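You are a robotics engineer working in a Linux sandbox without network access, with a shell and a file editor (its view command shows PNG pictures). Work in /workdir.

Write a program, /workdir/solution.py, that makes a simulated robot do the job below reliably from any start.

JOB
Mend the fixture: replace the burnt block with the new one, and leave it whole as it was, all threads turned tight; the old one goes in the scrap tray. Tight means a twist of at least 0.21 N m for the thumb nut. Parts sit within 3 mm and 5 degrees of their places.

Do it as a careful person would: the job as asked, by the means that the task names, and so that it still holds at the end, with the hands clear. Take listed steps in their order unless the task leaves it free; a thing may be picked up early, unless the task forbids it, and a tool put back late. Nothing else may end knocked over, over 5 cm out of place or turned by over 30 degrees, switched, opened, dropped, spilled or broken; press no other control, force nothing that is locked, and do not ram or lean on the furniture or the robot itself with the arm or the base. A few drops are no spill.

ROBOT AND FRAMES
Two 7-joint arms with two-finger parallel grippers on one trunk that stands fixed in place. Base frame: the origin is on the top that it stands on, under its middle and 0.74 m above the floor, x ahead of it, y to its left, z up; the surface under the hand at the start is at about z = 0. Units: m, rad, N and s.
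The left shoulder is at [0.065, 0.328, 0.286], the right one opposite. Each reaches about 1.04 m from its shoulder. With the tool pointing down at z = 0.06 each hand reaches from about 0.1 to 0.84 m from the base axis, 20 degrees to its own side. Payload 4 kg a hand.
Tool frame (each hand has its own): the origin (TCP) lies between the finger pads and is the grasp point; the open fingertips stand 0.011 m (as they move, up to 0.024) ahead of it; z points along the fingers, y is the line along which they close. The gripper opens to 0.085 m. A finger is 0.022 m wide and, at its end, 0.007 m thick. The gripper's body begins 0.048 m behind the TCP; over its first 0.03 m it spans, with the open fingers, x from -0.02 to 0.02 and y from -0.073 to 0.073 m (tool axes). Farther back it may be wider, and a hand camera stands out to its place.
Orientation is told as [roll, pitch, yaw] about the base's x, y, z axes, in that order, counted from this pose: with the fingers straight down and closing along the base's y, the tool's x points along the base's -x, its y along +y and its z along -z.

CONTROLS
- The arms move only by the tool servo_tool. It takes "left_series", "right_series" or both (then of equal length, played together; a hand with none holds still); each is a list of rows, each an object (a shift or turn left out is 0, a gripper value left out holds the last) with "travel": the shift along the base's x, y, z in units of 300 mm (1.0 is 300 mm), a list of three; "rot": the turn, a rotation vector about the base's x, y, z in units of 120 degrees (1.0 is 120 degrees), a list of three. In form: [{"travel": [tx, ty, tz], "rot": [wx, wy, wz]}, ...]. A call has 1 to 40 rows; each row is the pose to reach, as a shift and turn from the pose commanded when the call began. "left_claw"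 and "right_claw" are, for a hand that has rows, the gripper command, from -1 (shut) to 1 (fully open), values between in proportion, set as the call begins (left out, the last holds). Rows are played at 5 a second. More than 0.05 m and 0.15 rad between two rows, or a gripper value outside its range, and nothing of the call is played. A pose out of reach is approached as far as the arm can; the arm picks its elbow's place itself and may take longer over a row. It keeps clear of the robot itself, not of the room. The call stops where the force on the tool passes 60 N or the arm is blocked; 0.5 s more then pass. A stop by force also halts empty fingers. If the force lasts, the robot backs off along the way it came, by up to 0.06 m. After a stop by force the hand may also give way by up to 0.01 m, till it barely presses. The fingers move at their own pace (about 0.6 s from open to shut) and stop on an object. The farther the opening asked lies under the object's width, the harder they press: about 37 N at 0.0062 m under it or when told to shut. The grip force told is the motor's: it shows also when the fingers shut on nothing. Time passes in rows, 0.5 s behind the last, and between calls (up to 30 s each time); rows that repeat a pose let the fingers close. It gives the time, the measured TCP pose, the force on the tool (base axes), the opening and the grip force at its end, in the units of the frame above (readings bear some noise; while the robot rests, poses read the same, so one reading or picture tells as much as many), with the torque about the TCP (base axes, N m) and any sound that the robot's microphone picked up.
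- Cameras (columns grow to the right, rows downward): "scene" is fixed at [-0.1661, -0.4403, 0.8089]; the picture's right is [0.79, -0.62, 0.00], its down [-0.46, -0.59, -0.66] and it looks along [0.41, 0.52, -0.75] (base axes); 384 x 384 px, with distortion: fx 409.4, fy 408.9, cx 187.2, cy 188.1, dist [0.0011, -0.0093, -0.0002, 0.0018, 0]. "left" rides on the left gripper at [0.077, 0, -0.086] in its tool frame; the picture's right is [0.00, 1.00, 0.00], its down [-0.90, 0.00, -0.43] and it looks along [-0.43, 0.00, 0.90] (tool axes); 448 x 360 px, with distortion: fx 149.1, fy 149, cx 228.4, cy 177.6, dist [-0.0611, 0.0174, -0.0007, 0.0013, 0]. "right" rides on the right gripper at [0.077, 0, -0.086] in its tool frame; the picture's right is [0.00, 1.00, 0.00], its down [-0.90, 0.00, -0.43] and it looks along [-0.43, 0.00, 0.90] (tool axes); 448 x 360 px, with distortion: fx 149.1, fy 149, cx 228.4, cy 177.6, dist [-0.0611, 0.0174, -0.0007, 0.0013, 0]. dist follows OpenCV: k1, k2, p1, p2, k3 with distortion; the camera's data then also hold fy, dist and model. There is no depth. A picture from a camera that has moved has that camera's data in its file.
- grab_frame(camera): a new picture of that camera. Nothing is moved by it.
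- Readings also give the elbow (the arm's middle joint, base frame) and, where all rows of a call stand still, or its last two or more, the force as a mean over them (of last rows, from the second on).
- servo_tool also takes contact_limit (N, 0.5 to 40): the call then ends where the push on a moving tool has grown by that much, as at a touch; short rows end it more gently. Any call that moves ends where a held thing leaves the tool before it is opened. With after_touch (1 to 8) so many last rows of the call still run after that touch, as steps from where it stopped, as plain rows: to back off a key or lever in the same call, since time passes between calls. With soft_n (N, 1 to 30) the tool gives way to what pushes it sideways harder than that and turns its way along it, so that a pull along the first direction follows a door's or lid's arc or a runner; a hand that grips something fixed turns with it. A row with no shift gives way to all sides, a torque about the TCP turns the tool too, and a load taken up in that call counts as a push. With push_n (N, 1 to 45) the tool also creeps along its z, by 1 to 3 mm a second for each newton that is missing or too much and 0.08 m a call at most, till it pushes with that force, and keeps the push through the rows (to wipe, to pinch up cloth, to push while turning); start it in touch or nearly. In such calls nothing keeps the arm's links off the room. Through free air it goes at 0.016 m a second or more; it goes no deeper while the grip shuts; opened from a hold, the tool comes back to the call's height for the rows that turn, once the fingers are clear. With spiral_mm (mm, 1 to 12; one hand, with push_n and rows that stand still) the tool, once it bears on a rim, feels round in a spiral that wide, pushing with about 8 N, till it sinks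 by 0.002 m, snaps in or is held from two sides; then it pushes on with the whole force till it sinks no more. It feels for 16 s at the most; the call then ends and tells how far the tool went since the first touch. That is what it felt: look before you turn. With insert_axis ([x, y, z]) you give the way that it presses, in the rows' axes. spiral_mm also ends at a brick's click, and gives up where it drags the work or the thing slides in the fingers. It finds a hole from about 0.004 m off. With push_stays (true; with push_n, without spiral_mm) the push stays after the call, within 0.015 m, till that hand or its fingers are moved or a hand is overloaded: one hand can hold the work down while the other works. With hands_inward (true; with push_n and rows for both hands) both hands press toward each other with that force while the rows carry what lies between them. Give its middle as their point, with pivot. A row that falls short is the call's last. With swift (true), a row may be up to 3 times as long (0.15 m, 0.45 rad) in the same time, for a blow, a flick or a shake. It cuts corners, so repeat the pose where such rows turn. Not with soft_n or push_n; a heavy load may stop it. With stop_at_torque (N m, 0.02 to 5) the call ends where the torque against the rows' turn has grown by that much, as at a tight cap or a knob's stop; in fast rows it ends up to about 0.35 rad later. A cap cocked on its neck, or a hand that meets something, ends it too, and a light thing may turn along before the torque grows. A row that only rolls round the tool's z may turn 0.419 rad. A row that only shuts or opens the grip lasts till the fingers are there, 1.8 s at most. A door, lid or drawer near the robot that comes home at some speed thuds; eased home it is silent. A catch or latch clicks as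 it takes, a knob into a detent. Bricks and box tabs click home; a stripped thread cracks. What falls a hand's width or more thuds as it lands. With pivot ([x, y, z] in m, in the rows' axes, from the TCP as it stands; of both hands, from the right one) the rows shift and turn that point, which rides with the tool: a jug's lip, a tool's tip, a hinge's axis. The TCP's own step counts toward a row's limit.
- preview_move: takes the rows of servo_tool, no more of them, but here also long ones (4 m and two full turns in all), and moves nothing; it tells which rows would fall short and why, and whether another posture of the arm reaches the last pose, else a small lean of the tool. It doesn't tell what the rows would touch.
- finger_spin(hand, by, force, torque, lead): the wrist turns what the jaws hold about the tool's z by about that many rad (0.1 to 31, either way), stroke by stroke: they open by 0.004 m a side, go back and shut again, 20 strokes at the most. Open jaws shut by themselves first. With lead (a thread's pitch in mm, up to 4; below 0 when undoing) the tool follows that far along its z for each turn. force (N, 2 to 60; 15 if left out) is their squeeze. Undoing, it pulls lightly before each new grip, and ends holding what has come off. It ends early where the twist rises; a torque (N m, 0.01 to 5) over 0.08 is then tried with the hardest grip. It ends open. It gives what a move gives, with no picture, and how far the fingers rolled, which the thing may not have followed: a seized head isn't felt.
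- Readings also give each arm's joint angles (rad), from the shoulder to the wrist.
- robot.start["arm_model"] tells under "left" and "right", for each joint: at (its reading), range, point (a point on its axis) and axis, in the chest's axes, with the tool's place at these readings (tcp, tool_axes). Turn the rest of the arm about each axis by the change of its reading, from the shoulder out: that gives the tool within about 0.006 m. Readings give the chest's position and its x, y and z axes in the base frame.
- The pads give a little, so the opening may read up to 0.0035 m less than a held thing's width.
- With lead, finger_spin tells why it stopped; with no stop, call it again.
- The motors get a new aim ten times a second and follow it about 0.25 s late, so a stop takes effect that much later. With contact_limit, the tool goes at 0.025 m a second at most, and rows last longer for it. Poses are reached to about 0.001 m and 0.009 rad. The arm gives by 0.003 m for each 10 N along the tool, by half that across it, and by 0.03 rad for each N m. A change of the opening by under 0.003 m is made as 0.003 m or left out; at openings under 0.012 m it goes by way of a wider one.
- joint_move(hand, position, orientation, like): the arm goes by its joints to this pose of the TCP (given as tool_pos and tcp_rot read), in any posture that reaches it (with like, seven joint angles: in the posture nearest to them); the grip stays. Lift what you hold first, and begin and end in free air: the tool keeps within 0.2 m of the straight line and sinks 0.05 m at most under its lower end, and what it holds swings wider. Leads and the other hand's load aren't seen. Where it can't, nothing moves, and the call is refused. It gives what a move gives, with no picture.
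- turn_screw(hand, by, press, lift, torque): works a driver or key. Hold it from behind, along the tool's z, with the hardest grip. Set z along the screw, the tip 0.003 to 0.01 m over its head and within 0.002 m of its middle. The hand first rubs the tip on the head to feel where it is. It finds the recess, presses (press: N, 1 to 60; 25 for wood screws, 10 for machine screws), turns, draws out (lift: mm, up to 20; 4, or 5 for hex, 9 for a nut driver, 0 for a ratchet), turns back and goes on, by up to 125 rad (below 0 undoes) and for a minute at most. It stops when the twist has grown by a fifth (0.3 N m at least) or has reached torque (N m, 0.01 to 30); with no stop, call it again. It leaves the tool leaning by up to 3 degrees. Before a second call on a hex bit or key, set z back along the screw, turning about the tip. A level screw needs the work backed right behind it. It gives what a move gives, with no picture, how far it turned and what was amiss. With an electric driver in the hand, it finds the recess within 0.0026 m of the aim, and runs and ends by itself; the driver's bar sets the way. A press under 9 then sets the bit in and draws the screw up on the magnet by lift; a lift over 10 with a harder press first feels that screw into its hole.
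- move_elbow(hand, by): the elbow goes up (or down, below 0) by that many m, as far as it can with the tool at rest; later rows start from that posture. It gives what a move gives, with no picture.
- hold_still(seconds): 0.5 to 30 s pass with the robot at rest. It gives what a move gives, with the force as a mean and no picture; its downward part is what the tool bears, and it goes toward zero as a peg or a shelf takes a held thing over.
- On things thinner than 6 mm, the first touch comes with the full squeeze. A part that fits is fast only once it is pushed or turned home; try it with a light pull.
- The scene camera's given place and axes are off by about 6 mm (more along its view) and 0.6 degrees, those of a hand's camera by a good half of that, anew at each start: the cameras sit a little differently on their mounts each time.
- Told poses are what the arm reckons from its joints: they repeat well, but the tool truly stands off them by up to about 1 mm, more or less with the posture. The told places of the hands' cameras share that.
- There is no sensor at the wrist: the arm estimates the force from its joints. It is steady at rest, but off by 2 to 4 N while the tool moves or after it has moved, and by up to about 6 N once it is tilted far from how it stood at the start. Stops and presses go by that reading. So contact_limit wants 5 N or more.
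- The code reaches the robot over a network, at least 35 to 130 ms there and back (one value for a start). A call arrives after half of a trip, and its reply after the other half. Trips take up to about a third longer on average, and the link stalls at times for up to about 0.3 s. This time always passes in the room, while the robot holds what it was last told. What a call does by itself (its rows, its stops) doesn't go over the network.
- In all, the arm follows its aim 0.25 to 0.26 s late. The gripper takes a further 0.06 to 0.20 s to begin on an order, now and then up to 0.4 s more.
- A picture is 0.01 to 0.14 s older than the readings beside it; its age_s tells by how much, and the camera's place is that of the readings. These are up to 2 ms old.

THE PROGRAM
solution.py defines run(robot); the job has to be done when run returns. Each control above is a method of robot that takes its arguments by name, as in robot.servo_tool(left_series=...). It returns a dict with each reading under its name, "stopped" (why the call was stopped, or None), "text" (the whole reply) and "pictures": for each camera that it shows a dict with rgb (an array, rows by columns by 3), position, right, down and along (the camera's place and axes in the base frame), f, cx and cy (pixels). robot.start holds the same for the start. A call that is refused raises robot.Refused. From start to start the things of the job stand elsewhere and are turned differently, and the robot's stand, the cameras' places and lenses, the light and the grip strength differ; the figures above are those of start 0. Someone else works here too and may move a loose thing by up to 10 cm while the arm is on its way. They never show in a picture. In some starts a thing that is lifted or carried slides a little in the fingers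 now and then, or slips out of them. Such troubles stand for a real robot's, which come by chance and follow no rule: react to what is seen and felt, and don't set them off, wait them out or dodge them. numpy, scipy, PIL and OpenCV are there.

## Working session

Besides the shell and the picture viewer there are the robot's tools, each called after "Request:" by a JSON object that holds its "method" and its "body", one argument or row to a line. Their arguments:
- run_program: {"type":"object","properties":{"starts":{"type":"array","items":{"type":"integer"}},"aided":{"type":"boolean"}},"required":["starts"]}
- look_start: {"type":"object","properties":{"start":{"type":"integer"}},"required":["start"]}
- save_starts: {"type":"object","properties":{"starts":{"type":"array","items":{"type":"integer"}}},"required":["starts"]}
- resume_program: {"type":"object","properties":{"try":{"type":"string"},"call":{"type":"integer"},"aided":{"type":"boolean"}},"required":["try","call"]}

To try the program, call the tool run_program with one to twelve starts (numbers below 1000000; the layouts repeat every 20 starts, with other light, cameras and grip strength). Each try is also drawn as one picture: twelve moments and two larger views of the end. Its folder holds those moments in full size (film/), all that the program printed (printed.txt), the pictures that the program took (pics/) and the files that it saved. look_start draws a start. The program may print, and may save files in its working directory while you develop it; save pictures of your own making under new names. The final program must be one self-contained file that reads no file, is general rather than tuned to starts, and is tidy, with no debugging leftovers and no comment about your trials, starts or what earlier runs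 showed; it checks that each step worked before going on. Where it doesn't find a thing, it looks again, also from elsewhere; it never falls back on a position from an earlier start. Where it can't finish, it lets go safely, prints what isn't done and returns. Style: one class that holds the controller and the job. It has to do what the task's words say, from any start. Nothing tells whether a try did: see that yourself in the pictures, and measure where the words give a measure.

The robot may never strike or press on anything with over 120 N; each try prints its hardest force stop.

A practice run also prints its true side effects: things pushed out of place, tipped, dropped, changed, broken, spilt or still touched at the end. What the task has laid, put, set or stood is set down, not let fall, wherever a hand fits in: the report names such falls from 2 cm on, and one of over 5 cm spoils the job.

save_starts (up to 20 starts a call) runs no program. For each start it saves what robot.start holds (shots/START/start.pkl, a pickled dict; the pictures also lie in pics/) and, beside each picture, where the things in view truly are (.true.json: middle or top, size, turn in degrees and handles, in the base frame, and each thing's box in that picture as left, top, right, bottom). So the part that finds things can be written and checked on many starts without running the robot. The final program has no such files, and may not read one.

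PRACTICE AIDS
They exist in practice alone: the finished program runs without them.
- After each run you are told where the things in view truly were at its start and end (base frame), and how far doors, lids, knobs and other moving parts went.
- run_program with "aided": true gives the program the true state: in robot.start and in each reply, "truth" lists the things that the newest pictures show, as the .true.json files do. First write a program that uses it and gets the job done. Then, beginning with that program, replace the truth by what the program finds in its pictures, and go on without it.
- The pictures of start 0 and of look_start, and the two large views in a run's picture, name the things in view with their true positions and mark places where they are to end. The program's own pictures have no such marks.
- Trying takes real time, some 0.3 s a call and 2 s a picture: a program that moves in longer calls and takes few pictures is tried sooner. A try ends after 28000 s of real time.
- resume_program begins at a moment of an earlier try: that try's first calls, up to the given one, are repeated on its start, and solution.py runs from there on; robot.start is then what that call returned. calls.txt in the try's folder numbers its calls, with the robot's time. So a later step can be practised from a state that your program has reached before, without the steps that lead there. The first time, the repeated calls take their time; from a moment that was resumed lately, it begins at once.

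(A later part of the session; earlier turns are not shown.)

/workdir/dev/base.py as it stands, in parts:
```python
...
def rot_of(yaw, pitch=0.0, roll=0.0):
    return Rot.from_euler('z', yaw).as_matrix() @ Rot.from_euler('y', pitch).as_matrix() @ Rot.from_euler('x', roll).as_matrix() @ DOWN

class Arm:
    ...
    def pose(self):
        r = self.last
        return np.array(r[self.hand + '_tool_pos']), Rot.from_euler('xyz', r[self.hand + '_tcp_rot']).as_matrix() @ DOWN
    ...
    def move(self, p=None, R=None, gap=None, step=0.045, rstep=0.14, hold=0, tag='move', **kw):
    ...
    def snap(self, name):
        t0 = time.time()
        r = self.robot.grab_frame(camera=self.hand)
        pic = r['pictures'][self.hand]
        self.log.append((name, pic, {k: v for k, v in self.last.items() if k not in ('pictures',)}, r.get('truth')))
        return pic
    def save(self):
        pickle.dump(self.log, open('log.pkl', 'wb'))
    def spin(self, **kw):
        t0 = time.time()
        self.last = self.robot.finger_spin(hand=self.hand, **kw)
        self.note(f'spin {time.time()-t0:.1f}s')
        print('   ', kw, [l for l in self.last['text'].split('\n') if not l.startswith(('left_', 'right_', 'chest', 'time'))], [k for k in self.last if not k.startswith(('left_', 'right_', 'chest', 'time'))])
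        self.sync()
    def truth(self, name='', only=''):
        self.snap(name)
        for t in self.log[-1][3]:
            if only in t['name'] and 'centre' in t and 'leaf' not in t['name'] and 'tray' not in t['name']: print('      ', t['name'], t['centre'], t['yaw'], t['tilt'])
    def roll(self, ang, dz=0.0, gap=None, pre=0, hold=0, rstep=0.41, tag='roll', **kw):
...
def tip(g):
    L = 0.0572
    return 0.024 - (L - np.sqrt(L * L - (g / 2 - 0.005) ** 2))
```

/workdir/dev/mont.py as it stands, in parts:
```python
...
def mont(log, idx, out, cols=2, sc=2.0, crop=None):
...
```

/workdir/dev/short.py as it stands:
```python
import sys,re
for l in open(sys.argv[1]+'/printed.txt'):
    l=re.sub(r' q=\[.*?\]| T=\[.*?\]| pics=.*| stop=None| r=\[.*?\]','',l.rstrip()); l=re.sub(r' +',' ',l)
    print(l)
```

View /tmp/m.png

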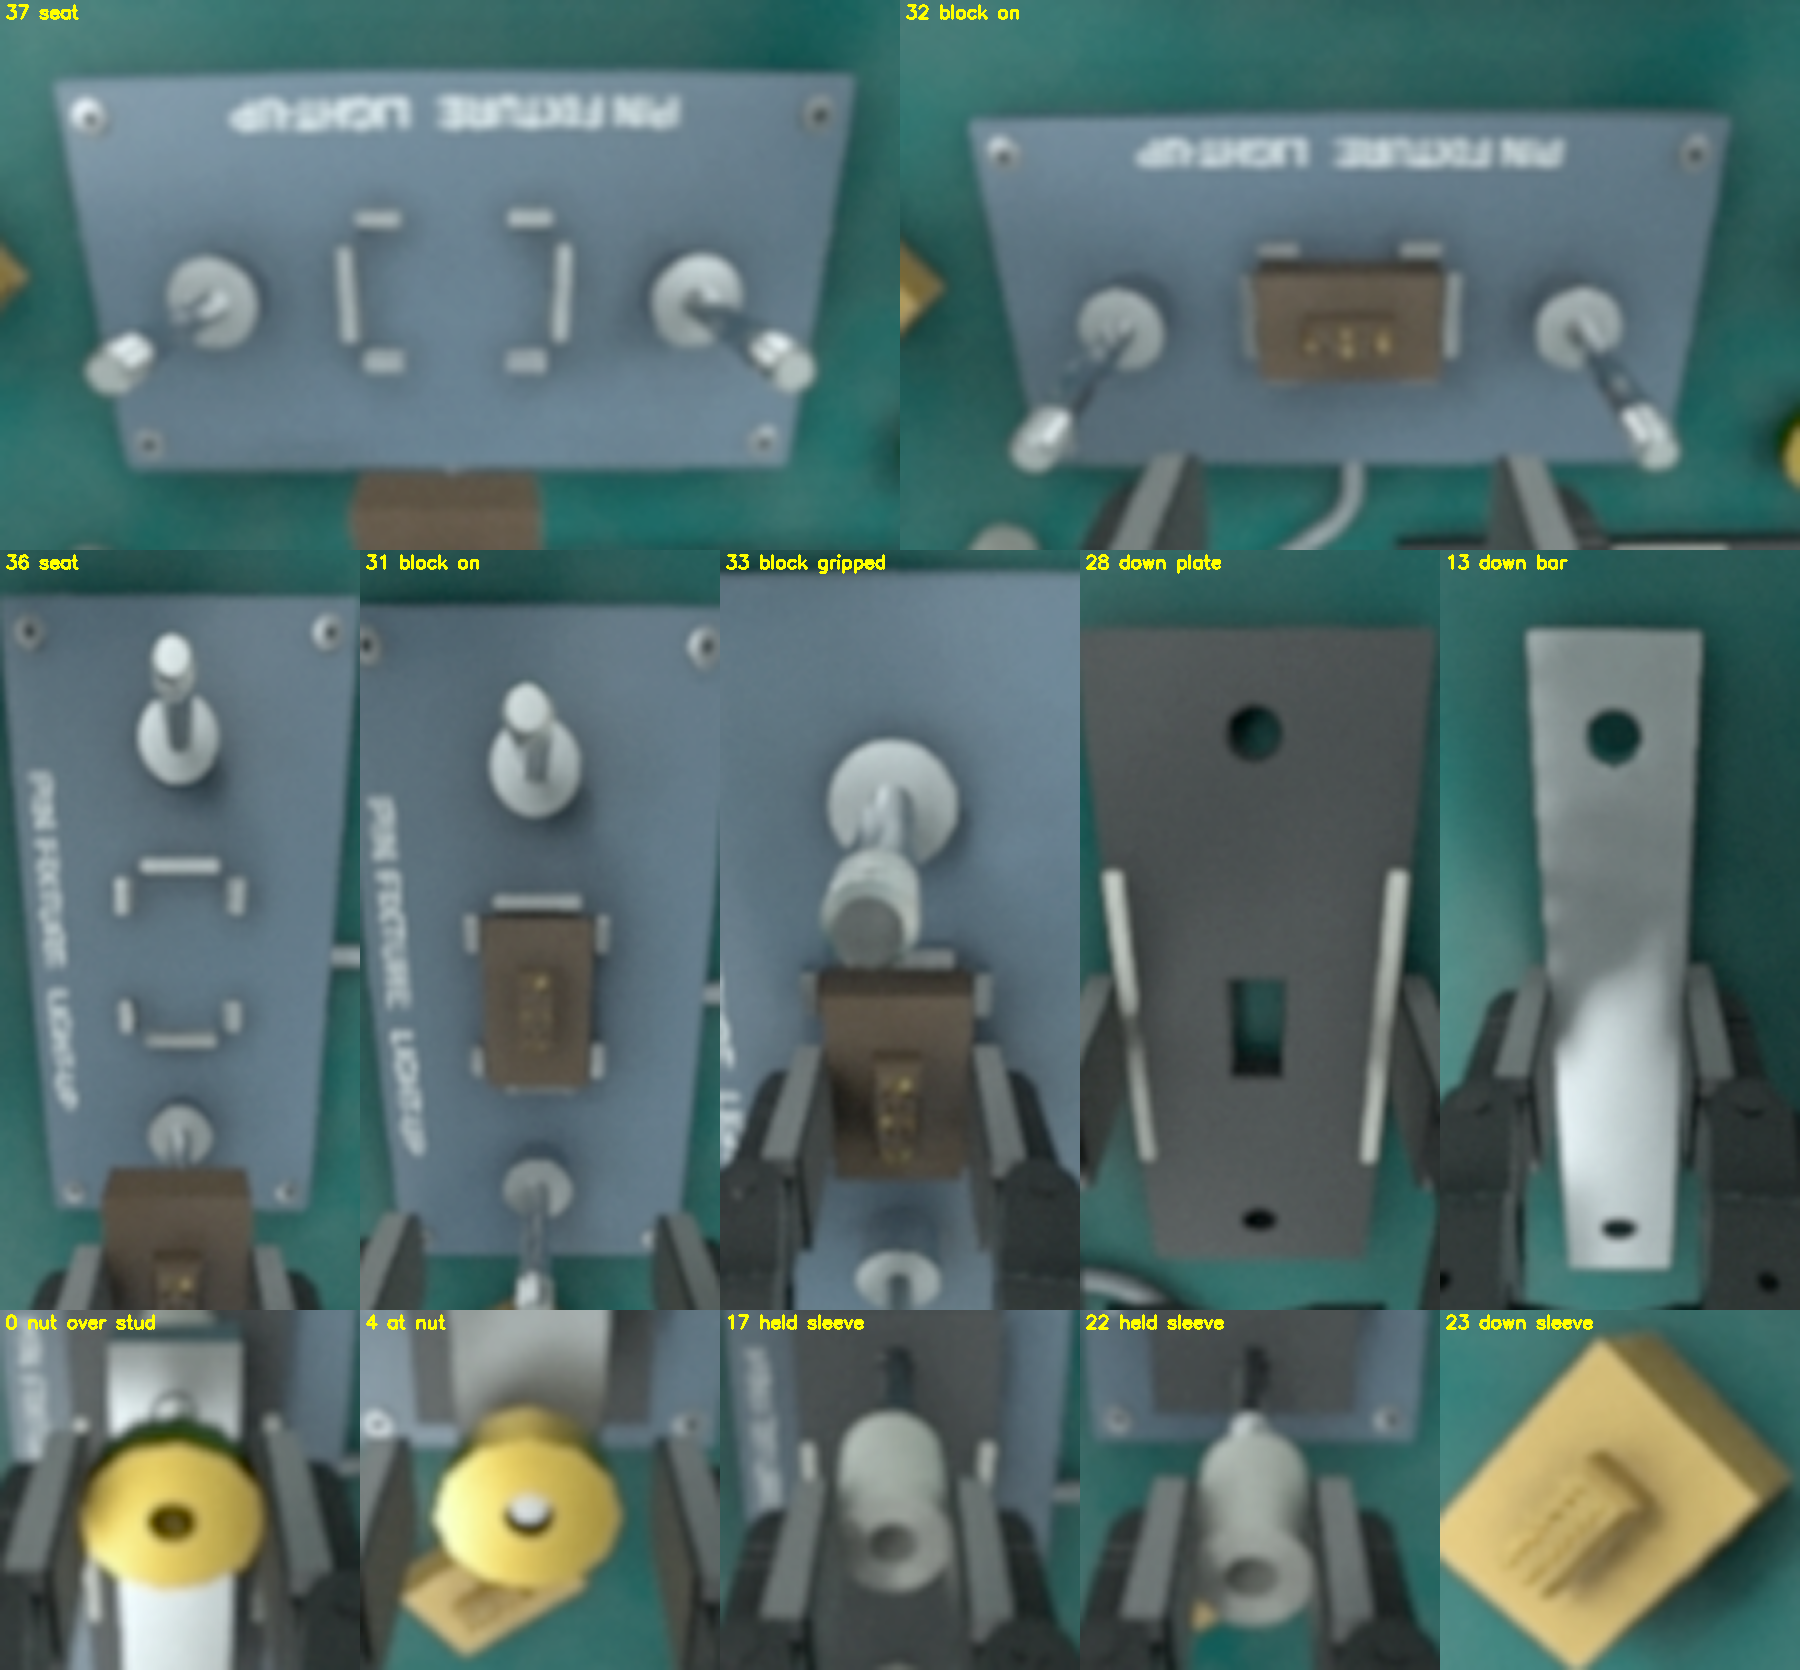

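```bash
cd /workdir && tail -1 runs/006_start0/calls.txt && cat >> dev/base.py <<'EOF'

def settle(A, p, R=None, n=3):
    p = np.array(p, float)
    A.move(p, R, hold=1, tag='to')
    for i in range(n):
        e = p - A.pose()[0]
        if np.abs(e).max() < 0.00025: break
        A.move(A.p + e, hold=1, tag='trim')
EOF
cat dev/base.py > solution.py; cat >> solution.py <<'EOF'

def probe(A, xy, z0, z1, offs, name, R=None):
    for o in offs:
        A.move([xy[0] + o[0] / 1000, xy[1] + o[1] / 1000, z0], R, hold=1, tag=f'off {o}')
        A.move([A.p[0], A.p[1], z1], step=0.002, hold=1, tag='  ins', contact_limit=8)
        A.truth(f'{name}{o}', name)
        A.move([A.p[0], A.p[1], z0], step=0.005, tag='  out')

def pick(A, xy, z, gap, shut, R):
    A.move([A.p[0], A.p[1], 0.14])
    A.move([xy[0], xy[1], 0.14], R, gap=gap)
    A.move([xy[0], xy[1], z + 0.03])
    A.snap('prepick')
    A.move([xy[0], xy[1], z], hold=1)
    A.move(gap=shut, hold=1, tag='grip')
    A.move([xy[0], xy[1], 0.14], step=0.02)

def run(robot):
    robot.start = robot.hold_still(seconds=0.5)
    A = Arm(robot, 'right')
    Y = rot_of(-np.pi / 2)
    print(robot.preview_move(right_series=[{'travel': [-0.06/0.3, -0.33/0.3, 0]}, {'travel': [-0.06/0.3, -0.33/0.3, -0.3]}]))
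    A.move([0.205, 0.13, 0.06], Y)
    probe(A, (0.205, 0.13), 0.054, 0.044, [(0, 0), (1, 0), (2, 0), (0, 1), (0, 2)], 'burnt')
    A.move([0.205, 0.13, 0.14])
    A.move([0.25, -0.1, 0.14])
    T = Rot.from_rotvec(np.radians(25) * np.array([-0.83, 0.55, 0])).as_matrix() @ Y
    A.move([0.155, -0.18, 0.1], T)
    A.move([0.155, -0.18, 0.04], contact_limit=6)
    A.truth('tray', 'burnt')
    A.move(gap=0.045, hold=1)
    A.move([0.155, -0.18, 0.12])
    A.truth('tray', 'burnt')
    A.move([0.25, -0.1, 0.14], Y)
    pick(A, (0.192, -0.017), 0.028, 0.05, 0.024, rot_of(np.radians(38 - 180)))
    A.truth('held new', 'new')
    A.move([0.205, 0.13, 0.14], Y)
    A.move([0.205, 0.13, 0.05], hold=1)
    A.snap('hover new')
    A.move([0.205, 0.13, 0.039], step=0.002, hold=1, tag='  ins', contact_limit=8)
    A.move(gap=0.045, hold=1)
    A.truth('new in', 'new')
    pick(A, (0.321, 0.22), 0.001 + tip(0.056), 0.07, 0.05, Y)
    A.move([0.205, 0.13, 0.12])
    A.truth('hover plate', 'plate')
    probe(A, (0.205, 0.13), 0.112, 0.095, [(0, 0), (1, 0), (2, 0), (3, 0), (0, 1.5), (0, 2.5)], 'plate')
    A.move([0.205, 0.13, 0.112], hold=1)
    A.move([0.205, 0.13, 0.047], step=0.004, hold=1, tag='  ins', contact_limit=8)
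    A.move(gap=0.07, hold=1)
    A.truth('plate in', 'plate')
    for xy, y in (((0.301, 0.007), 0.19), ((0.271, -0.06), 0.07)):
        pick(A, xy, 0.03, 0.035, 0.016, Y)
        A.move([0.205, y, 0.125])
        A.truth('hover sleeve', 'sleeve')
        if y > 0.1:
            probe(A, (0.205, y), 0.122, 0.105, [(0, 0), (1, 0), (2, 0), (3, 0), (0, 1.5), (0, 2.5)], 'sleeve')
        A.move([0.205, y, 0.122], hold=1)
        A.move([0.205, y, 0.065], step=0.004, hold=1, tag='  ins', contact_limit=8)
        A.move(gap=0.035, hold=1)
        A.truth('sleeve in', 'sleeve')
    pick(A, (0.10, 0.15), 0.0325, 0.042, 0.02, Y)
    A.move([0.205, 0.13, 0.125])
    A.truth('hover bar', 'bar')
    A.move([0.205, 0.13, 0.112], hold=1)
    A.move([0.205, 0.13, 0.0855], step=0.004, hold=1, tag='  ins', contact_limit=8)
    A.move(gap=0.042, hold=1)
    A.truth('bar in', 'bar')
    pick(A, (0.19, 0.28), 0.0255, 0.045, 0.026, Y)
    A.move([0.205, 0.19, 0.12])
    A.truth('hover nut', 'nut')
    A.save()
EOF
```

```text
191 405.7 s servo_tool
```

Request:
{"method": "resume_program", "body": {
  "try": "006_start0",
  "call": 191,
  "aided": true
}}

```text
start 0: the program ran to its end; ended at 572 s after 155 calls; force stops 0; side effects: thumb nut is still touched; picture: runs/007_start0/film.png
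truly, at the start (base frame, m): new block middle [0.192, -0.017, 0.013], turned 38.0 degrees; nest plate middle [0.205, 0.13, 0.033], turned -90.0 degrees; bridge bar middle [0.205, 0.13, 0.065], turned -90.0 degrees; white sleeve middle [0.205, 0.19, 0.051], turned -90.0 degrees; white sleeve middle [0.205, 0.07, 0.051], turned -90.0 degrees; thumb nut middle [0.205, 0.19, 0.083], turned -90.0 degrees; thumb nut middle [0.205, 0.07, 0.083], turned -90.0 degrees; burnt block middle [0.205, 0.13, 0.025], turned -90.0 degrees; scrap tray top [0.145, -0.2, 0.004], turned -93.0 degrees; fixture leaflet middle [0.5, 0.174, 0.133], turned -84.0 degrees; scrap tray middle [0.145, -0.2, 0.014], turned -93.0 degrees
truly, at the end (base frame, m): nest plate middle [0.206, 0.13, 0.033], turned -90.0 degrees; bridge bar middle [0.205, 0.129, 0.059], turned -89.0 degrees; white sleeve middle [0.374, 0.108, 0.009], turned 127.0 degrees; thumb nut middle [0.206, 0.189, 0.103], turned -5.0 degrees; thumb nut middle [0.251, 0.28, 0.008], turned 6.0 degrees; burnt block middle [0.145, -0.19, 0.017], turned -88.0 degrees; scrap tray top [0.145, -0.2, 0.004], turned -93.0 degrees; fixture leaflet middle [0.5, 0.174, 0.133], turned -84.0 degrees; scrap tray middle [0.145, -0.2, 0.014], turned -93.0 degrees
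[0.206, 0.129, 0.104] -90.0 0
move 1.2s          t=559.9 p=[0.2055, 0.1301, 0.1117] cmd=[0.205, 0.13, 0.112] r=[-0.005, 0.002, -1.569] F=[0.5, -3.6, -0.9] T=[0.58, 0.03, -0.03] gap=0.026 f=28.9 q=[1.616, 0.668, 0.564, 1.679, -0.435, 0.922, 0.691] stop=None pics=[]
  ins 2.9s         t=562.0 p=[0.2053, 0.1308, 0.0864] cmd=[0.205, 0.13, 0.0855] r=[-0.003, 0.0, -1.569] F=[0.9, -2.0, 0.9] T=[0.41, 0.07, -0.09] gap=0.026 f=28.7 q=[1.614, 0.714, 0.56, 1.7, -0.478, 0.869, 0.724] stop=None pics=[]
move 1.2s          t=563.4 p=[0.2054, 0.1306, 0.0856] cmd=[0.205, 0.13, 0.0855] r=[-0.003, 0.0, -1.569] F=[0.3, -1.1, -0.7] T=[0.23, -0.02, -0.03] gap=0.0421 f=0.1 q=[1.613, 0.716, 0.559, 1.7, -0.478, 0.867, 0.724] stop=None pics=[]
       bridge bar [0.205, 0.129, 0.059] -89.0 7
move 0.8s          t=564.5 p=[0.2052, 0.1303, 0.1402] cmd=[0.205, 0.13, 0.14] r=[-0.003, 0.002, -1.569] F=[0.0, -0.9, -1.6] T=[0.28, -0.1, 0.04] gap=0.0421 f=0.1 q=[1.634, 0.628, 0.59, 1.648, -0.407, 0.991, 0.667] stop=None pics=[]
move 1.2s          t=565.9 p=[0.1906, 0.2802, 0.1396] cmd=[0.19, 0.28, 0.14] r=[-0.002, -0.004, -1.569] F=[1.9, -2.0, -0.9] T=[0.34, 0.2, 0.05] gap=0.0453 f=0.1 q=[1.59, 0.929, 0.559, 1.019, -0.456, 1.307, 0.469] stop=None pics=[]
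move 0.9s          t=567.0 p=[0.1907, 0.2804, 0.0558] cmd=[0.19, 0.28, 0.0555] r=[-0.003, 0.0, -1.569] F=[-0.4, -1.9, -1.1] T=[0.36, -0.21, 0.1] gap=0.0453 f=0.1 q=[1.592, 1.021, 0.536, 1.114, -0.506, 1.129, 0.515] stop=None pics=[]
move 0.9s          t=568.0 p=[0.1902, 0.2804, 0.0258] cmd=[0.19, 0.28, 0.0255] r=[-0.003, 0.0, -1.569] F=[-0.2, -1.3, -0.6] T=[0.29, -0.04, -0.03] gap=0.0453 f=0.1 q=[1.587, 1.061, 0.515, 1.129, -0.515, 1.073, 0.522] stop=None pics=[]
grip 2.0s          t=569.4 p=[0.1901, 0.2804, 0.0253] cmd=[0.19, 0.28, 0.0255] r=[-0.005, 0.0, -1.567] F=[-0.6, -1.3, -0.6] T=[0.16, -0.07, -0.09] gap=0.0297 f=17.3 q=[1.583, 1.063, 0.513, 1.127, -0.517, 1.075, 0.522] stop=None pics=[]
move 2.6s          t=571.2 p=[0.1903, 0.2803, 0.1393] cmd=[0.19, 0.28, 0.14] r=[-0.006, -0.002, -1.569] F=[-0.2, -2.4, -1.2] T=[0.39, 0.05, 0.04] gap=0.0297 f=17.4 q=[1.588, 0.927, 0.557, 1.023, -0.459, 1.304, 0.473] stop=None pics=[]
move 1.9s          t=572.4 p=[0.2054, 0.1906, 0.1209] cmd=[0.205, 0.19, 0.12] r=[-0.005, 0.003, -1.567] F=[1.8, -1.2, 0.0] T=[0.28, 0.2, -0.03] gap=0.0297 f=17.4 q=[1.611, 0.764, 0.567, 1.447, -0.449, 1.059, 0.625] stop=None pics=[]
       thumb nut [0.206, 0.19, 0.103] -5.0 0
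       thumb nut [0.251, 0.28, 0.008] 6.0 0
```

```bash
cd /workdir; python3 dev/short.py runs/007_start0 | grep -vE "^(move| out|off)" | cut -c1-420| head -120
```

```text
{'stopped': None, 'text': 'right hand would fall short: row 1, 2 (row 1: joint 4 at its end (1 is at the shoulder); short by 0.026 m and 0.0 rad; no clear posture reaches the last pose from here; it does with the tool turned by [-0.192, 0.192, 0.0] rad about the base axes)', 'right hand would fall short': 'row 1, 2 (row 1: joint 4 at its end (1 is at the shoulder); short by 0.026 m and 0.0 rad; no clear posture reach
 ins 2.3s t=409.2 p=[0.2051, 0.1305, 0.0458] cmd=[0.205, 0.13, 0.044] F=[-0.3, -1.9, 2.4] gap=0.0299 f=28.6
 burnt block [0.206, 0.13, 0.025] -90.0 1
 ins 2.3s t=413.5 p=[0.205, 0.1301, 0.0457] cmd=[0.206, 0.13, 0.044] F=[-2.1, -1.2, 3.2] gap=0.0299 f=28.0
 burnt block [0.206, 0.13, 0.025] -90.0 1
 ins 2.4s t=417.8 p=[0.2053, 0.1304, 0.046] cmd=[0.207, 0.13, 0.044] F=[-1.6, -0.9, 1.4] gap=0.0299 f=27.8 stop=stopped in row 7 (right hand): the force on the tool changed by as much as was asked; the commanded pose now lies on the row's line, as far along as the tool got
 ["stopped in row 7 (right hand): the force on the tool changed by as much as was asked; the commanded pose now lies on the row's line, as far along as the tool got"]
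 SHORT/STOP
 burnt block [0.206, 0.13, 0.025] -90.0 1
 ins 2.4s t=421.8 p=[0.2052, 0.131, 0.0457] cmd=[0.205, 0.131, 0.044] F=[-0.1, -2.9, 4.1] gap=0.0299 f=28.0
 burnt block [0.206, 0.13, 0.025] -90.0 1
 ins 2.3s t=426.0 p=[0.2052, 0.1311, 0.0482] cmd=[0.205, 0.132, 0.044] F=[-0.3, -2.3, 0.5] gap=0.0299 f=28.1 stop=stopped in row 7 (right hand): the force on the tool changed by as much as was asked; the commanded pose now lies on the row's line, as far along as the tool got
 ["stopped in row 7 (right hand): the force on the tool changed by as much as was asked; the commanded pose now lies on the row's line, as far along as the tool got"]
 SHORT/STOP
 burnt block [0.206, 0.131, 0.027] -90.0 1
 ["stopped in row 2 (right hand): the force on the tool changed by as much as was asked; the commanded pose now lies on the row's line, as far along as the tool got"]
 SHORT/STOP
 burnt block [0.15, -0.188, 0.027] -87.0 26
 burnt block [0.145, -0.19, 0.017] -88.0 0
grip 1.9s t=445.0 p=[0.1919, -0.0167, 0.0279] cmd=[0.192, -0.017, 0.028] F=[-0.5, -2.7, 0.2] gap=0.0299 f=28.3
 new block [0.192, -0.018, 0.123] 38.0 0
 ins 2.4s t=452.5 p=[0.2052, 0.13, 0.042] cmd=[0.205, 0.13, 0.039] F=[-0.9, -2.0, -0.3] gap=0.0299 f=28.3 stop=stopped in row 7 (right hand): the force on the tool changed by as much as was asked; the commanded pose now lies on the row's line, as far along as the tool got
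 ["stopped in row 7 (right hand): the force on the tool changed by as much as was asked; the commanded pose now lies on the row's line, as far along as the tool got"]
 SHORT/STOP
 new block [0.205, 0.13, 0.025] 90.0 0
grip 1.5s t=460.0 p=[0.3207, 0.2199, 0.0204] cmd=[0.321, 0.22, 0.0202] F=[1.3, -2.2, 0.6] gap=0.0559 f=29.0
 nest plate [0.206, 0.131, 0.104] -90.0 0
 ins 2.8s t=467.6 p=[0.2054, 0.1309, 0.0965] cmd=[0.205, 0.13, 0.095] F=[-0.5, -4.9, 4.8] gap=0.0559 f=28.3
 nest plate [0.206, 0.131, 0.081] -90.0 0
 ins 2.9s t=473.5 p=[0.2057, 0.1302, 0.0963] cmd=[0.206, 0.13, 0.095] F=[-0.5, -2.6, 0.5] gap=0.0559 f=28.5 stop=stopped in row 10 (right hand): the force on the tool changed by as much as was asked; the commanded pose now lies on the row's line, as far along as the tool got
 ["stopped in row 10 (right hand): the force on the tool changed by as much as was asked; the commanded pose now lies on the row's line, as far along as the tool got"]
 SHORT/STOP
 nest plate [0.206, 0.13, 0.081] -90.0 0
 ins 1.8s t=477.4 p=[0.207, 0.1304, 0.1084] cmd=[0.207, 0.13, 0.095] F=[-0.1, -2.4, 0.5] gap=0.0559 f=28.5 stop=stopped in row 5 (right hand): the force on the tool changed by as much as was asked; the commanded pose now lies on the row's line, as far along as the tool got
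 ["stopped in row 5 (right hand): the force on the tool changed by as much as was asked; the commanded pose now lies on the row's line, as far along as the tool got"]
 SHORT/STOP
 nest plate [0.207, 0.13, 0.093] -90.0 0
 ins 2.0s t=480.9 p=[0.208, 0.1299, 0.1085] cmd=[0.208, 0.13, 0.095] F=[0.0, -1.8, -0.7] gap=0.0559 f=28.6 stop=stopped in row 5 (right hand): the force on the tool changed by as much as was asked; the commanded pose now lies on the row's line, as far along as the tool got
 ["stopped in row 5 (right hand): the force on the tool changed by as much as was asked; the commanded pose now lies on the row's line, as far along as the tool got"]
 SHORT/STOP
 nest plate [0.208, 0.13, 0.093] -90.0 0
 ins 2.5s t=485.5 p=[0.2052, 0.1309, 0.0963] cmd=[0.205, 0.1315, 0.095] F=[0.9, -2.9, 1.4] gap=0.0559 f=28.6
 nest plate [0.205, 0.131, 0.081] -90.0 0
 ins 2.0s t=489.6 p=[0.2047, 0.1324, 0.1084] cmd=[0.205, 0.1325, 0.095] F=[-0.7, -2.7, 0.6] gap=0.0559 f=29.2 stop=stopped in row 5 (right hand): the force on the tool changed by as much as was asked; the commanded pose now lies on the row's line, as far along as the tool got
 ["stopped in row 5 (right hand): the force on the tool changed by as much as was asked; the commanded pose now lies on the row's line, as far along as the tool got"]
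 SHORT/STOP
 nest plate [0.205, 0.132, 0.093] -90.0 0
 ins 5.0s t=495.6 p=[0.2055, 0.13, 0.0484] cmd=[0.205, 0.13, 0.047] F=[0.5, -3.3, 4.6] gap=0.0559 f=29.1
 nest plate [0.206, 0.13, 0.033] -90.0 0
grip 1.5s t=502.8 p=[0.301, 0.007, 0.0301] cmd=[0.301, 0.007, 0.03] F=[0.5, -1.9, 0.9] gap=0.02 f=17.3
 white sleeve [0.206, 0.183, 0.11] -90.0 0
 white sleeve [0.271, -0.06, 0.015] -90.0 0
 ins 2.0s t=510.6 p=[0.2052, 0.1903, 0.118] cmd=[0.205, 0.19, 0.105] F=[0.9, -0.6, 1.3] gap=0.02 f=17.7 stop=stopped in row 6 (right hand): the force on the tool changed by as much as was asked; the commanded pose now lies on the row's line, as far along as the tool got
 ["stopped in row 6 (right hand): the force on the tool changed by as much as was asked; the commanded pose now lies on the row's line, as far along as the tool got"]
 SHORT/STOP
 white sleeve [0.206, 0.184, 0.103] -90.0 0
 white sleeve [0.271, -0.06, 0.015] -90.0 0
 ins 1.9s t=514.1 p=[0.2058, 0.1893, 0.118] cmd=[0.206, 0.19, 0.105] F=[-0.5, -1.1, 1.1] gap=0.02 f=17.6 stop=stopped in row 6 (right hand): the force on the tool changed by as much as was asked; the commanded pose now lies on the row's line, as far along as the tool got
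 ["stopped in row 6 (right hand): the force on the tool changed by as much as was asked; the commanded pose now lies on the row's line, as far along as the tool got"]
 SHORT/STOP
 white sleeve [0.206, 0.183, 0.103] -90.0 0
 white sleeve [0.271, -0.06, 0.015] -90.0 0
 ins 1.6s t=517.7 p=[0.2078, 0.1904, 0.1179] cmd=[0.207, 0.19, 0.105] F=[0.7, -0.7, 0.6] gap=0.02 f=17.4 stop=stopped in row 6 (right hand): the force on the tool changed by as much as was asked; the commanded pose now lies on the row's line, as far along as the tool got
 ["stopped in row 6 (right hand): the force on the tool changed by as much as was asked; the commanded pose now lies on the row's line, as far along as the tool got"]
 SHORT/STOP
 white sleeve [0.208, 0.184, 0.103] -90.0 0
 white sleeve [0.271, -0.06, 0.015] -90.0 0
 ins 1.6s t=521.2 p=[0.2074, 0.1896, 0.1181] cmd=[0.208, 0.19, 0.105] F=[-0.7, -1.8, 1.4] gap=0.02 f=17.8 stop=stopped in row 6 (right hand): the force on the tool changed by as much as was asked; the commanded pose now lies on the row's line, as far along as the tool got
 ["stopped in row 6 (right hand): the force on the tool changed by as much as was asked; the commanded pose now lies on the row's line, as far along as the tool got"]
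 SHORT/STOP
 white sleeve [0.208, 0.183, 0.103] -90.0 0
 white sleeve [0.271, -0.06, 0.015] -90.0 0
 ins 2.1s t=524.9 p=[0.2053, 0.1919, 0.1181] cmd=[0.205, 0.1915, 0.105] F=[-0.9, -3.0, -1.1] gap=0.02 f=17.6 stop=stopped in row 6 (right hand): the force on the tool changed by as much as was asked; the commanded pose now lies on the row's line, as far along as the tool got
 ["stopped in row 6 (right hand): the force on the tool changed by as much as was asked; the commanded pose now lies on the row's line, as far along as the tool got"]
 SHORT/STOP
 white sleeve [0.206, 0.185, 0.103] -90.0 0
 white sleeve [0.271, -0.06, 0.015] -90.0 0
 ins 1.5s t=528.4 p=[0.2043, 0.1922, 0.118] cmd=[0.205, 0.1925, 0.105] F=[-0.2, -0.7, 0.6] gap=0.02 f=17.7 stop=stopped in row 5 (right hand): the force on the tool changed by as much as was asked; the commanded pose now lies on the row's line, as far along as the tool got
 ["stopped in row 5 (right hand): the force on the tool changed by as much as was asked; the commanded pose now lies on the row's line, as far along as the tool got"]
 SHORT/STOP
 white sleeve [0.205, 0.186, 0.103] -90.0 0
 white sleeve [0.271, -0.06, 0.015] -90.0 0
 ins 1.6s t=531.6 p=[0.2052, 0.19, 0.1179] cmd=[0.205, 0.19, 0.065] F=[0.2, -2.4, 0.1] gap=0.02 f=17.9 stop=stopped in row 4 (right hand): the force on the tool changed by as much as was asked; the commanded pose now lies on the row's line, as far along as the tool got
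 ["stopped in row 4 (right hand): the force on the tool changed by as much as was asked; the commanded pose now lies on the row's line, as far along as the tool got"]
 SHORT/STOP
 white sleeve [0.376, 0.106, 0.01] 127.0 90
 white sleeve [0.271, -0.06, 0.015] -90.0 0
grip 1.2s t=539.0 p=[0.2708, -0.06, 0.0299] cmd=[0.271, -0.06, 0.03] F=[1.8, -1.9, -0.2] gap=0.02 f=17.6
 white sleeve [0.374, 0.108, 0.009] 127.0 90
 white sleeve [0.205, 0.071, 0.111] -90.0 0
 ins 5.1s t=547.2 p=[0.2053, 0.0703, 0.0654] cmd=[0.205, 0.07, 0.065] F=[0.4, -1.0, 0.7] gap=0.02 f=17.8
 white sleeve [0.374, 0.108, 0.009] 127.0 90
 white sleeve [0.205, 0.07, 0.051] -90.0 0
grip 1.4s t=555.7 p=[0.1, 0.1509, 0.0326] cmd=[0.1, 0.15, 0.0325] F=[1.1, -2.0, -0.2] gap=0.026 f=28.5
 bridge bar [0.206, 0.129, 0.104] -90.0 0
 ins 2.9s t=562.0 p=[0.2053, 0.1308, 0.0864] cmd=[0.205, 0.13, 0.0855] F=[0.9, -2.0, 0.9] gap=0.026 f=28.7
 bridge bar [0.205, 0.129, 0.059] -89.0 7
grip 2.0s t=569.4 p=[0.1901, 0.2804, 0.0253] cmd=[0.19, 0.28, 0.0255] F=[-0.6, -1.3, -0.6] gap=0.0297 f=17.3
 thumb nut [0.206, 0.19, 0.103] -5.0 0
 thumb nut [0.251, 0.28, 0.008] 6.0 0
```

```bash
cd /workdir && awk '$2>502 && $2<510' runs/007_start0/calls.txt; cat dev/base.py > solution.py; cat >> solution.py <<'EOF'

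def pick(A, xy, z, gap, shut, R):
    A.move([A.p[0], A.p[1], 0.14])
    A.move([xy[0], xy[1], 0.14], R, gap=gap)
    A.move([xy[0], xy[1], z + 0.03])
    A.move([xy[0], xy[1], z], hold=1)
    A.move(gap=shut, hold=1, tag='grip')
    A.move([xy[0], xy[1], 0.14], step=0.02)

def where(A, name):
    A.truth('hover ' + name, name)
    c = [np.array(t['centre']) for t in A.log[-1][3] if name in t['name']]
    return min(c, key=lambda c: np.linalg.norm(c - A.p)) - A.pose()[0]

def run(robot):
    robot.start = robot.hold_still(seconds=0.5)
    A = Arm(robot, 'right')
    Y = rot_of(-np.pi / 2)
    for xy, y in ((None, 0.19), ((0.271, -0.06), 0.07)):
        if xy: pick(A, xy, 0.03, 0.035, 0.016, Y)
        A.move([0.205, y, 0.125], Y)
        o = where(A, 'sleeve')
        A.move([0.205, y - o[1], 0.122], hold=1)
        A.snap('aligned')
        A.move([0.205, y - o[1], 0.05 - o[2]], step=0.004, hold=1, tag='  ins', contact_limit=8)
        if A.last['stopped'] and A.p[2] > 0.1: return A.save()
        A.move(gap=0.035, hold=1)
        A.truth('sleeve in', 'sleeve')
    pick(A, (0.10, 0.15), 0.0325, 0.042, 0.02, Y)
    A.move([0.205, 0.13, 0.125])
    A.truth('hover bar', 'bar')
    A.move([0.205, 0.13, 0.112], hold=1)
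    A.move([0.205, 0.13, 0.0855], step=0.004, hold=1, tag='  ins', contact_limit=8)
    A.move(gap=0.042, hold=1)
    A.truth('bar in', 'bar')
    pick(A, (0.19, 0.28), 0.0255, 0.045, 0.026, Y)
    A.move([0.205, 0.19, 0.12])
    o = where(A, 'nut')
    for d in ((0, 0), (1, 0), (2, 0), (0, 1), (0, 2)):
        A.move([0.205 + d[0] / 1000, 0.19 + d[1] / 1000, 0.117], hold=1, tag=f'off {d}')
        A.move([A.p[0], A.p[1], 0.108], step=0.002, hold=1, tag='  ins')
        A.truth('nut try', 'nut')
        A.move([A.p[0], A.p[1], 0.117], step=0.005, tag='  out')
    A.move([0.205, 0.19, 0.117], hold=1)
    A.roll(np.pi)
    A.move([0.205, 0.19, 0.1085], step=0.002, hold=1, tag='  ins')
    S = 1.5 * np.pi
    A.truth('nut on', 'nut')
    for i in range(3):
        A.roll(-S / 3, dz=-0.00125 / 4, tag='do')
        A.truth('nut on', 'nut')
        p = A.p.copy()
        A.move(p + [0, 0, 0.004], hold=1, tag='pull')
        A.move(p, hold=1, tag='relax')
    for i in range(10):
        A.roll(S, gap=0.042, pre=1, tag='back')
        A.roll(0, gap=0.026, tag='grip')
        A.roll(-S, dz=-0.00125 * 0.75, tag='do', stop_at_torque=0.2, rstep=0.3)
        A.truth('nut on', 'nut')
        if A.last['stopped']: break
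    A.spin(by=1.5, lead=1.25, torque=0.35)
    A.truth('nut on', 'nut')
    A.save()
EOF
```

```text
280 502.8 s servo_tool
281 504.6 s servo_tool
282 506.9 s servo_tool
283 507.0 s grab_frame
284 508.8 s servo_tool
```

Request:
{"method": "resume_program", "body": {
  "try": "007_start0",
  "call": 281,
  "aided": true
}}

```text
start 0: the program ran to its end; ended at 530 s after 19 calls; force stops 0; side effects: post sleeve is still touched; picture: runs/008_start0/film.png
truly, at the start (base frame, m): new block middle [0.192, -0.017, 0.013], turned 38.0 degrees; nest plate middle [0.205, 0.13, 0.033], turned -90.0 degrees; bridge bar middle [0.205, 0.13, 0.065], turned -90.0 degrees; white sleeve middle [0.205, 0.19, 0.051], turned -90.0 degrees; white sleeve middle [0.205, 0.07, 0.051], turned -90.0 degrees; thumb nut middle [0.205, 0.19, 0.083], turned -90.0 degrees; thumb nut middle [0.205, 0.07, 0.083], turned -90.0 degrees; burnt block middle [0.205, 0.13, 0.025], turned -90.0 degrees; scrap tray top [0.145, -0.2, 0.004], turned -93.0 degrees; fixture leaflet middle [0.5, 0.174, 0.133], turned -84.0 degrees; scrap tray middle [0.145, -0.2, 0.014], turned -93.0 degrees
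truly, at the end (base frame, m): new block middle [0.205, 0.13, 0.025], turned 89.0 degrees; nest plate middle [0.205, 0.13, 0.033], turned -90.0 degrees; bridge bar middle [0.1, 0.15, 0.011], turned -90.0 degrees; white sleeve middle [0.3, 0.0, 0.015], turned -90.0 degrees; white sleeve middle [0.206, 0.07, 0.091], turned -90.0 degrees; thumb nut middle [0.19, 0.28, 0.008], turned -5.0 degrees; thumb nut middle [0.251, 0.28, 0.008], turned 6.0 degrees; burnt block middle [0.145, -0.19, 0.017], turned -88.0 degrees; scrap tray top [0.145, -0.2, 0.004], turned -93.0 degrees; scrap tray middle [0.145, -0.2, 0.014], turned -93.0 degrees; fixture leaflet middle [0.5, 0.174, 0.133], turned -84.0 degrees
69, 0.1398] cmd=[0.2043, 0.3779, 0.14] r=[-0.004, 0.015, -1.569] F=[-0.5, -1.6, -0.6] T=[0.34, -0.14, 0.12] gap=0.0352 f=0.1 q=[1.379, 1.326, 0.85, 0.024, -0.852, 1.784, 0.211] stop=None pics=[]
move 3.5s          t=518.2 p=[0.271, -0.0591, 0.1403] cmd=[0.271, -0.06, 0.14] r=[0.003, 0.003, -1.573] F=[1.3, -1.4, 0.7] T=[0.22, 0.07, -0.12] gap=0.0352 f=0.0 q=[1.689, 0.476, 1.068, 2.119, -0.56, 0.857, 1.283] stop=None pics=[]
move 1.1s          t=519.2 p=[0.2719, -0.0589, 0.0613] cmd=[0.271, -0.06, 0.06] r=[0.002, 0.002, -1.573] F=[-0.1, -2.1, 1.0] T=[0.48, -0.21, 0.06] gap=0.0352 f=0.2 q=[1.513, 0.635, 0.855, 2.199, -0.819, 0.66, 1.501] stop=None pics=[]
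move 0.9s          t=520.1 p=[0.2716, -0.0594, 0.0309] cmd=[0.271, -0.06, 0.03] r=[0.002, 0.0, -1.573] F=[0.2, -1.8, -0.5] T=[0.35, -0.17, -0.01] gap=0.0352 f=0.0 q=[1.438, 0.695, 0.749, 2.218, -0.922, 0.578, 1.585] stop=None pics=[]
grip 1.5s          t=521.5 p=[0.2716, -0.0593, 0.0309] cmd=[0.271, -0.06, 0.03] r=[0.002, 0.0, -1.573] F=[-0.2, -1.5, -0.5] T=[0.39, -0.18, -0.01] gap=0.02 f=17.7 q=[1.438, 0.695, 0.749, 2.218, -0.922, 0.576, 1.585] stop=None pics=[]
move 3.3s          t=524.0 p=[0.271, -0.0599, 0.1405] cmd=[0.271, -0.06, 0.14] r=[0.004, 0.0, -1.573] F=[-1.4, -2.6, -0.7] T=[0.5, -0.24, -0.13] gap=0.02 f=17.4 q=[1.689, 0.475, 1.066, 2.117, -0.553, 0.859, 1.276] stop=None pics=[]
move 3.3s          t=526.2 p=[0.2056, 0.0697, 0.1257] cmd=[0.205, 0.07, 0.125] r=[0.004, 0.0, -1.573] F=[-0.7, -2.7, 0.0] T=[0.47, -0.27, 0.0] gap=0.02 f=17.9 q=[1.864, 0.661, 0.983, 1.873, -0.661, 0.974, 0.986] stop=None pics=[]
       white sleeve [0.3, 0.0, 0.015] -90.0 0
       white sleeve [0.206, 0.069, 0.111] -90.0 0
move 1.9s          t=528.0 p=[0.2049, 0.0714, 0.1226] cmd=[0.205, 0.0707, 0.122] r=[0.004, -0.002, -1.573] F=[-0.6, -1.5, 0.6] T=[0.29, -0.08, 0.06] gap=0.02 f=17.6 q=[1.862, 0.668, 0.976, 1.873, -0.668, 0.969, 0.986] stop=None pics=[]
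  ins 2.3s         t=529.9 p=[0.2054, 0.0708, 0.1063] cmd=[0.205, 0.0707, 0.0647] r=[0.004, -0.002, -1.573] F=[0.2, -1.2, 0.9] T=[0.23, -0.09, -0.06] gap=0.02 f=18.1 q=[1.84, 0.691, 0.942, 1.89, -0.695, 0.929, 1.007] stop=stopped in row 6 (right hand): the force on the tool changed by as much as was asked; the commanded pose now lies on the row's line, as far along as the tool got pics=[]
     ["stopped in row 6 (right hand): the force on the tool changed by as much as was asked; the commanded pose now lies on the row's line, as far along as the tool got"]
   SHORT/STOP
```

```bash
cd /workdir; python3 dev/short.py runs/008_start0 | cut -c1-300| head -14; python3 dev/short.py runs/007_start0 | grep -A8 "t=502.8"| cut -c1-300; python3 - <<'EOF'
import pickle, cv2, numpy as np
from dev.mont import mont
a=pickle.load(open('runs/007_start0/log.pkl','rb')); b=pickle.load(open('runs/008_start0/log.pkl','rb'))
print([(i,x[0]) for i,x in enumerate(a)])
i=[k for k,x in enumerate(a) if x[0]=='hover sleeve'][0]
mont([a[i-1],a[i]]+b[:4],range(6),'/tmp/m.png',6,2.2,(160,100,290,280))
EOF
```

```text
move 1.5s t=505.8 p=[0.2057, 0.1901, 0.1255] cmd=[0.205, 0.19, 0.125] F=[0.5, -2.7, 0.0] gap=0.0163 f=0.1
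 white sleeve [0.3, 0.0, 0.015] -90.0 0
 white sleeve [0.271, -0.06, 0.015] -90.0 0
move 2.2s t=509.3 p=[0.205, 0.3782, 0.1221] cmd=[0.205, 0.3801, 0.122] F=[0.3, -2.6, -0.1] gap=0.0163 f=0.0
 ins 2.1s t=511.5 p=[0.2043, 0.3779, 0.1251] cmd=[0.205, 0.3801, 0.1605] F=[-0.3, -2.4, -0.8] gap=0.0163 f=0.0
 ['right hand out of reach, approached as far as the arm can: row 2 (row 2: joint 4 at its end (1 is at the shoulder); short by 0.005 m and 0.0 rad)']
 SHORT/STOP
move 1.0s t=512.7 p=[0.2042, 0.3779, 0.1254] cmd=[0.2043, 0.3779, 0.1251] F=[-0.1, -2.2, -0.8] gap=0.0352 f=0.0
 white sleeve [0.3, 0.0, 0.015] -90.0 0
 white sleeve [0.271, -0.06, 0.015] -90.0 0
move 1.2s t=514.0 p=[0.2042, 0.3769, 0.1398] cmd=[0.2043, 0.3779, 0.14] F=[-0.5, -1.6, -0.6] gap=0.0352 f=0.1
move 3.5s t=518.2 p=[0.271, -0.0591, 0.1403] cmd=[0.271, -0.06, 0.14] F=[1.3, -1.4, 0.7] gap=0.0352 f=0.0
move 1.1s t=519.2 p=[0.2719, -0.0589, 0.0613] cmd=[0.271, -0.06, 0.06] F=[-0.1, -2.1, 1.0] gap=0.0352 f=0.2
move 0.9s t=520.1 p=[0.2716, -0.0594, 0.0309] cmd=[0.271, -0.06, 0.03] F=[0.2, -1.8, -0.5] gap=0.0352 f=0.0
grip 1.5s t=502.8 p=[0.301, 0.007, 0.0301] cmd=[0.301, 0.007, 0.03] F=[0.5, -1.9, 0.9] gap=0.02 f=17.3
move 2.3s t=504.6 p=[0.3016, 0.0071, 0.1399] cmd=[0.301, 0.007, 0.14] F=[0.6, -2.6, -0.8] gap=0.02 f=17.9
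move 3.0s t=506.9 p=[0.2058, 0.1898, 0.1255] cmd=[0.205, 0.19, 0.125] F=[-0.3, -2.0, -0.7] gap=0.02 f=17.5
 white sleeve [0.206, 0.183, 0.11] -90.0 0
 white sleeve [0.271, -0.06, 0.015] -90.0 0
off (0, 0) 1.7s t=508.8 p=[0.2054, 0.1907, 0.1224] cmd=[0.205, 0.19, 0.122] F=[0.9, -3.0, 0.5] gap=0.02 f=17.9
 ins 2.0s t=510.6 p=[0.2052, 0.1903, 0.118] cmd=[0.205, 0.19, 0.105] F=[0.9, -0.6, 1.3] gap=0.02 f=17.7 stop=stopped in row 6 (right hand): the force on the tool changed by as much as was asked; the commanded pose now lies on the row's line, as far along as the tool got
 ["stopped in row 6 (right hand): the force on the tool changed by as much as was asked; the commanded pose now lies on the row's line, as far along as the tool got"]
 SHORT/STOP
[(0, 'burnt(0, 0)'), (1, 'burnt(1, 0)'), (2, 'burnt(2, 0)'), (3, 'burnt(0, 1)'), (4, 'burnt(0, 2)'), (5, 'tray'), (6, 'tray'), (7, 'prepick'), (8, 'held new'), (9, 'hover new'), (10, 'new in'), (11, 'prepick'), (12, 'hover plate'), (13, 'plate(0, 0)'), (14, 'plate(1, 0)'), (15, 'plate(2, 0)'), (16, 'plate(3, 0)'), (17, 'plate(0, 1.5)'), (18, 'plate(0, 2.5)'), (19, 'plate in'), (20, 'prepick'), (21, 'hover sleeve'), (22, 'sleeve(0, 0)'), (23, 'sleeve(1, 0)'), (24, 'sleeve(2, 0)'), (25, 'sleeve(3, 0)'), (26, 'sleeve(0, 1.5)'), (27, 'sleeve(0, 2.5)'), (28, 'sleeve in'), (29, 'prepick'), (30, 'hover sleeve'), (31, 'sleeve in'), (32, 'prepick'), (33, 'hover bar'), (34, 'bar in'), (35, 'prepick'), (36, 'hover nut')]
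```

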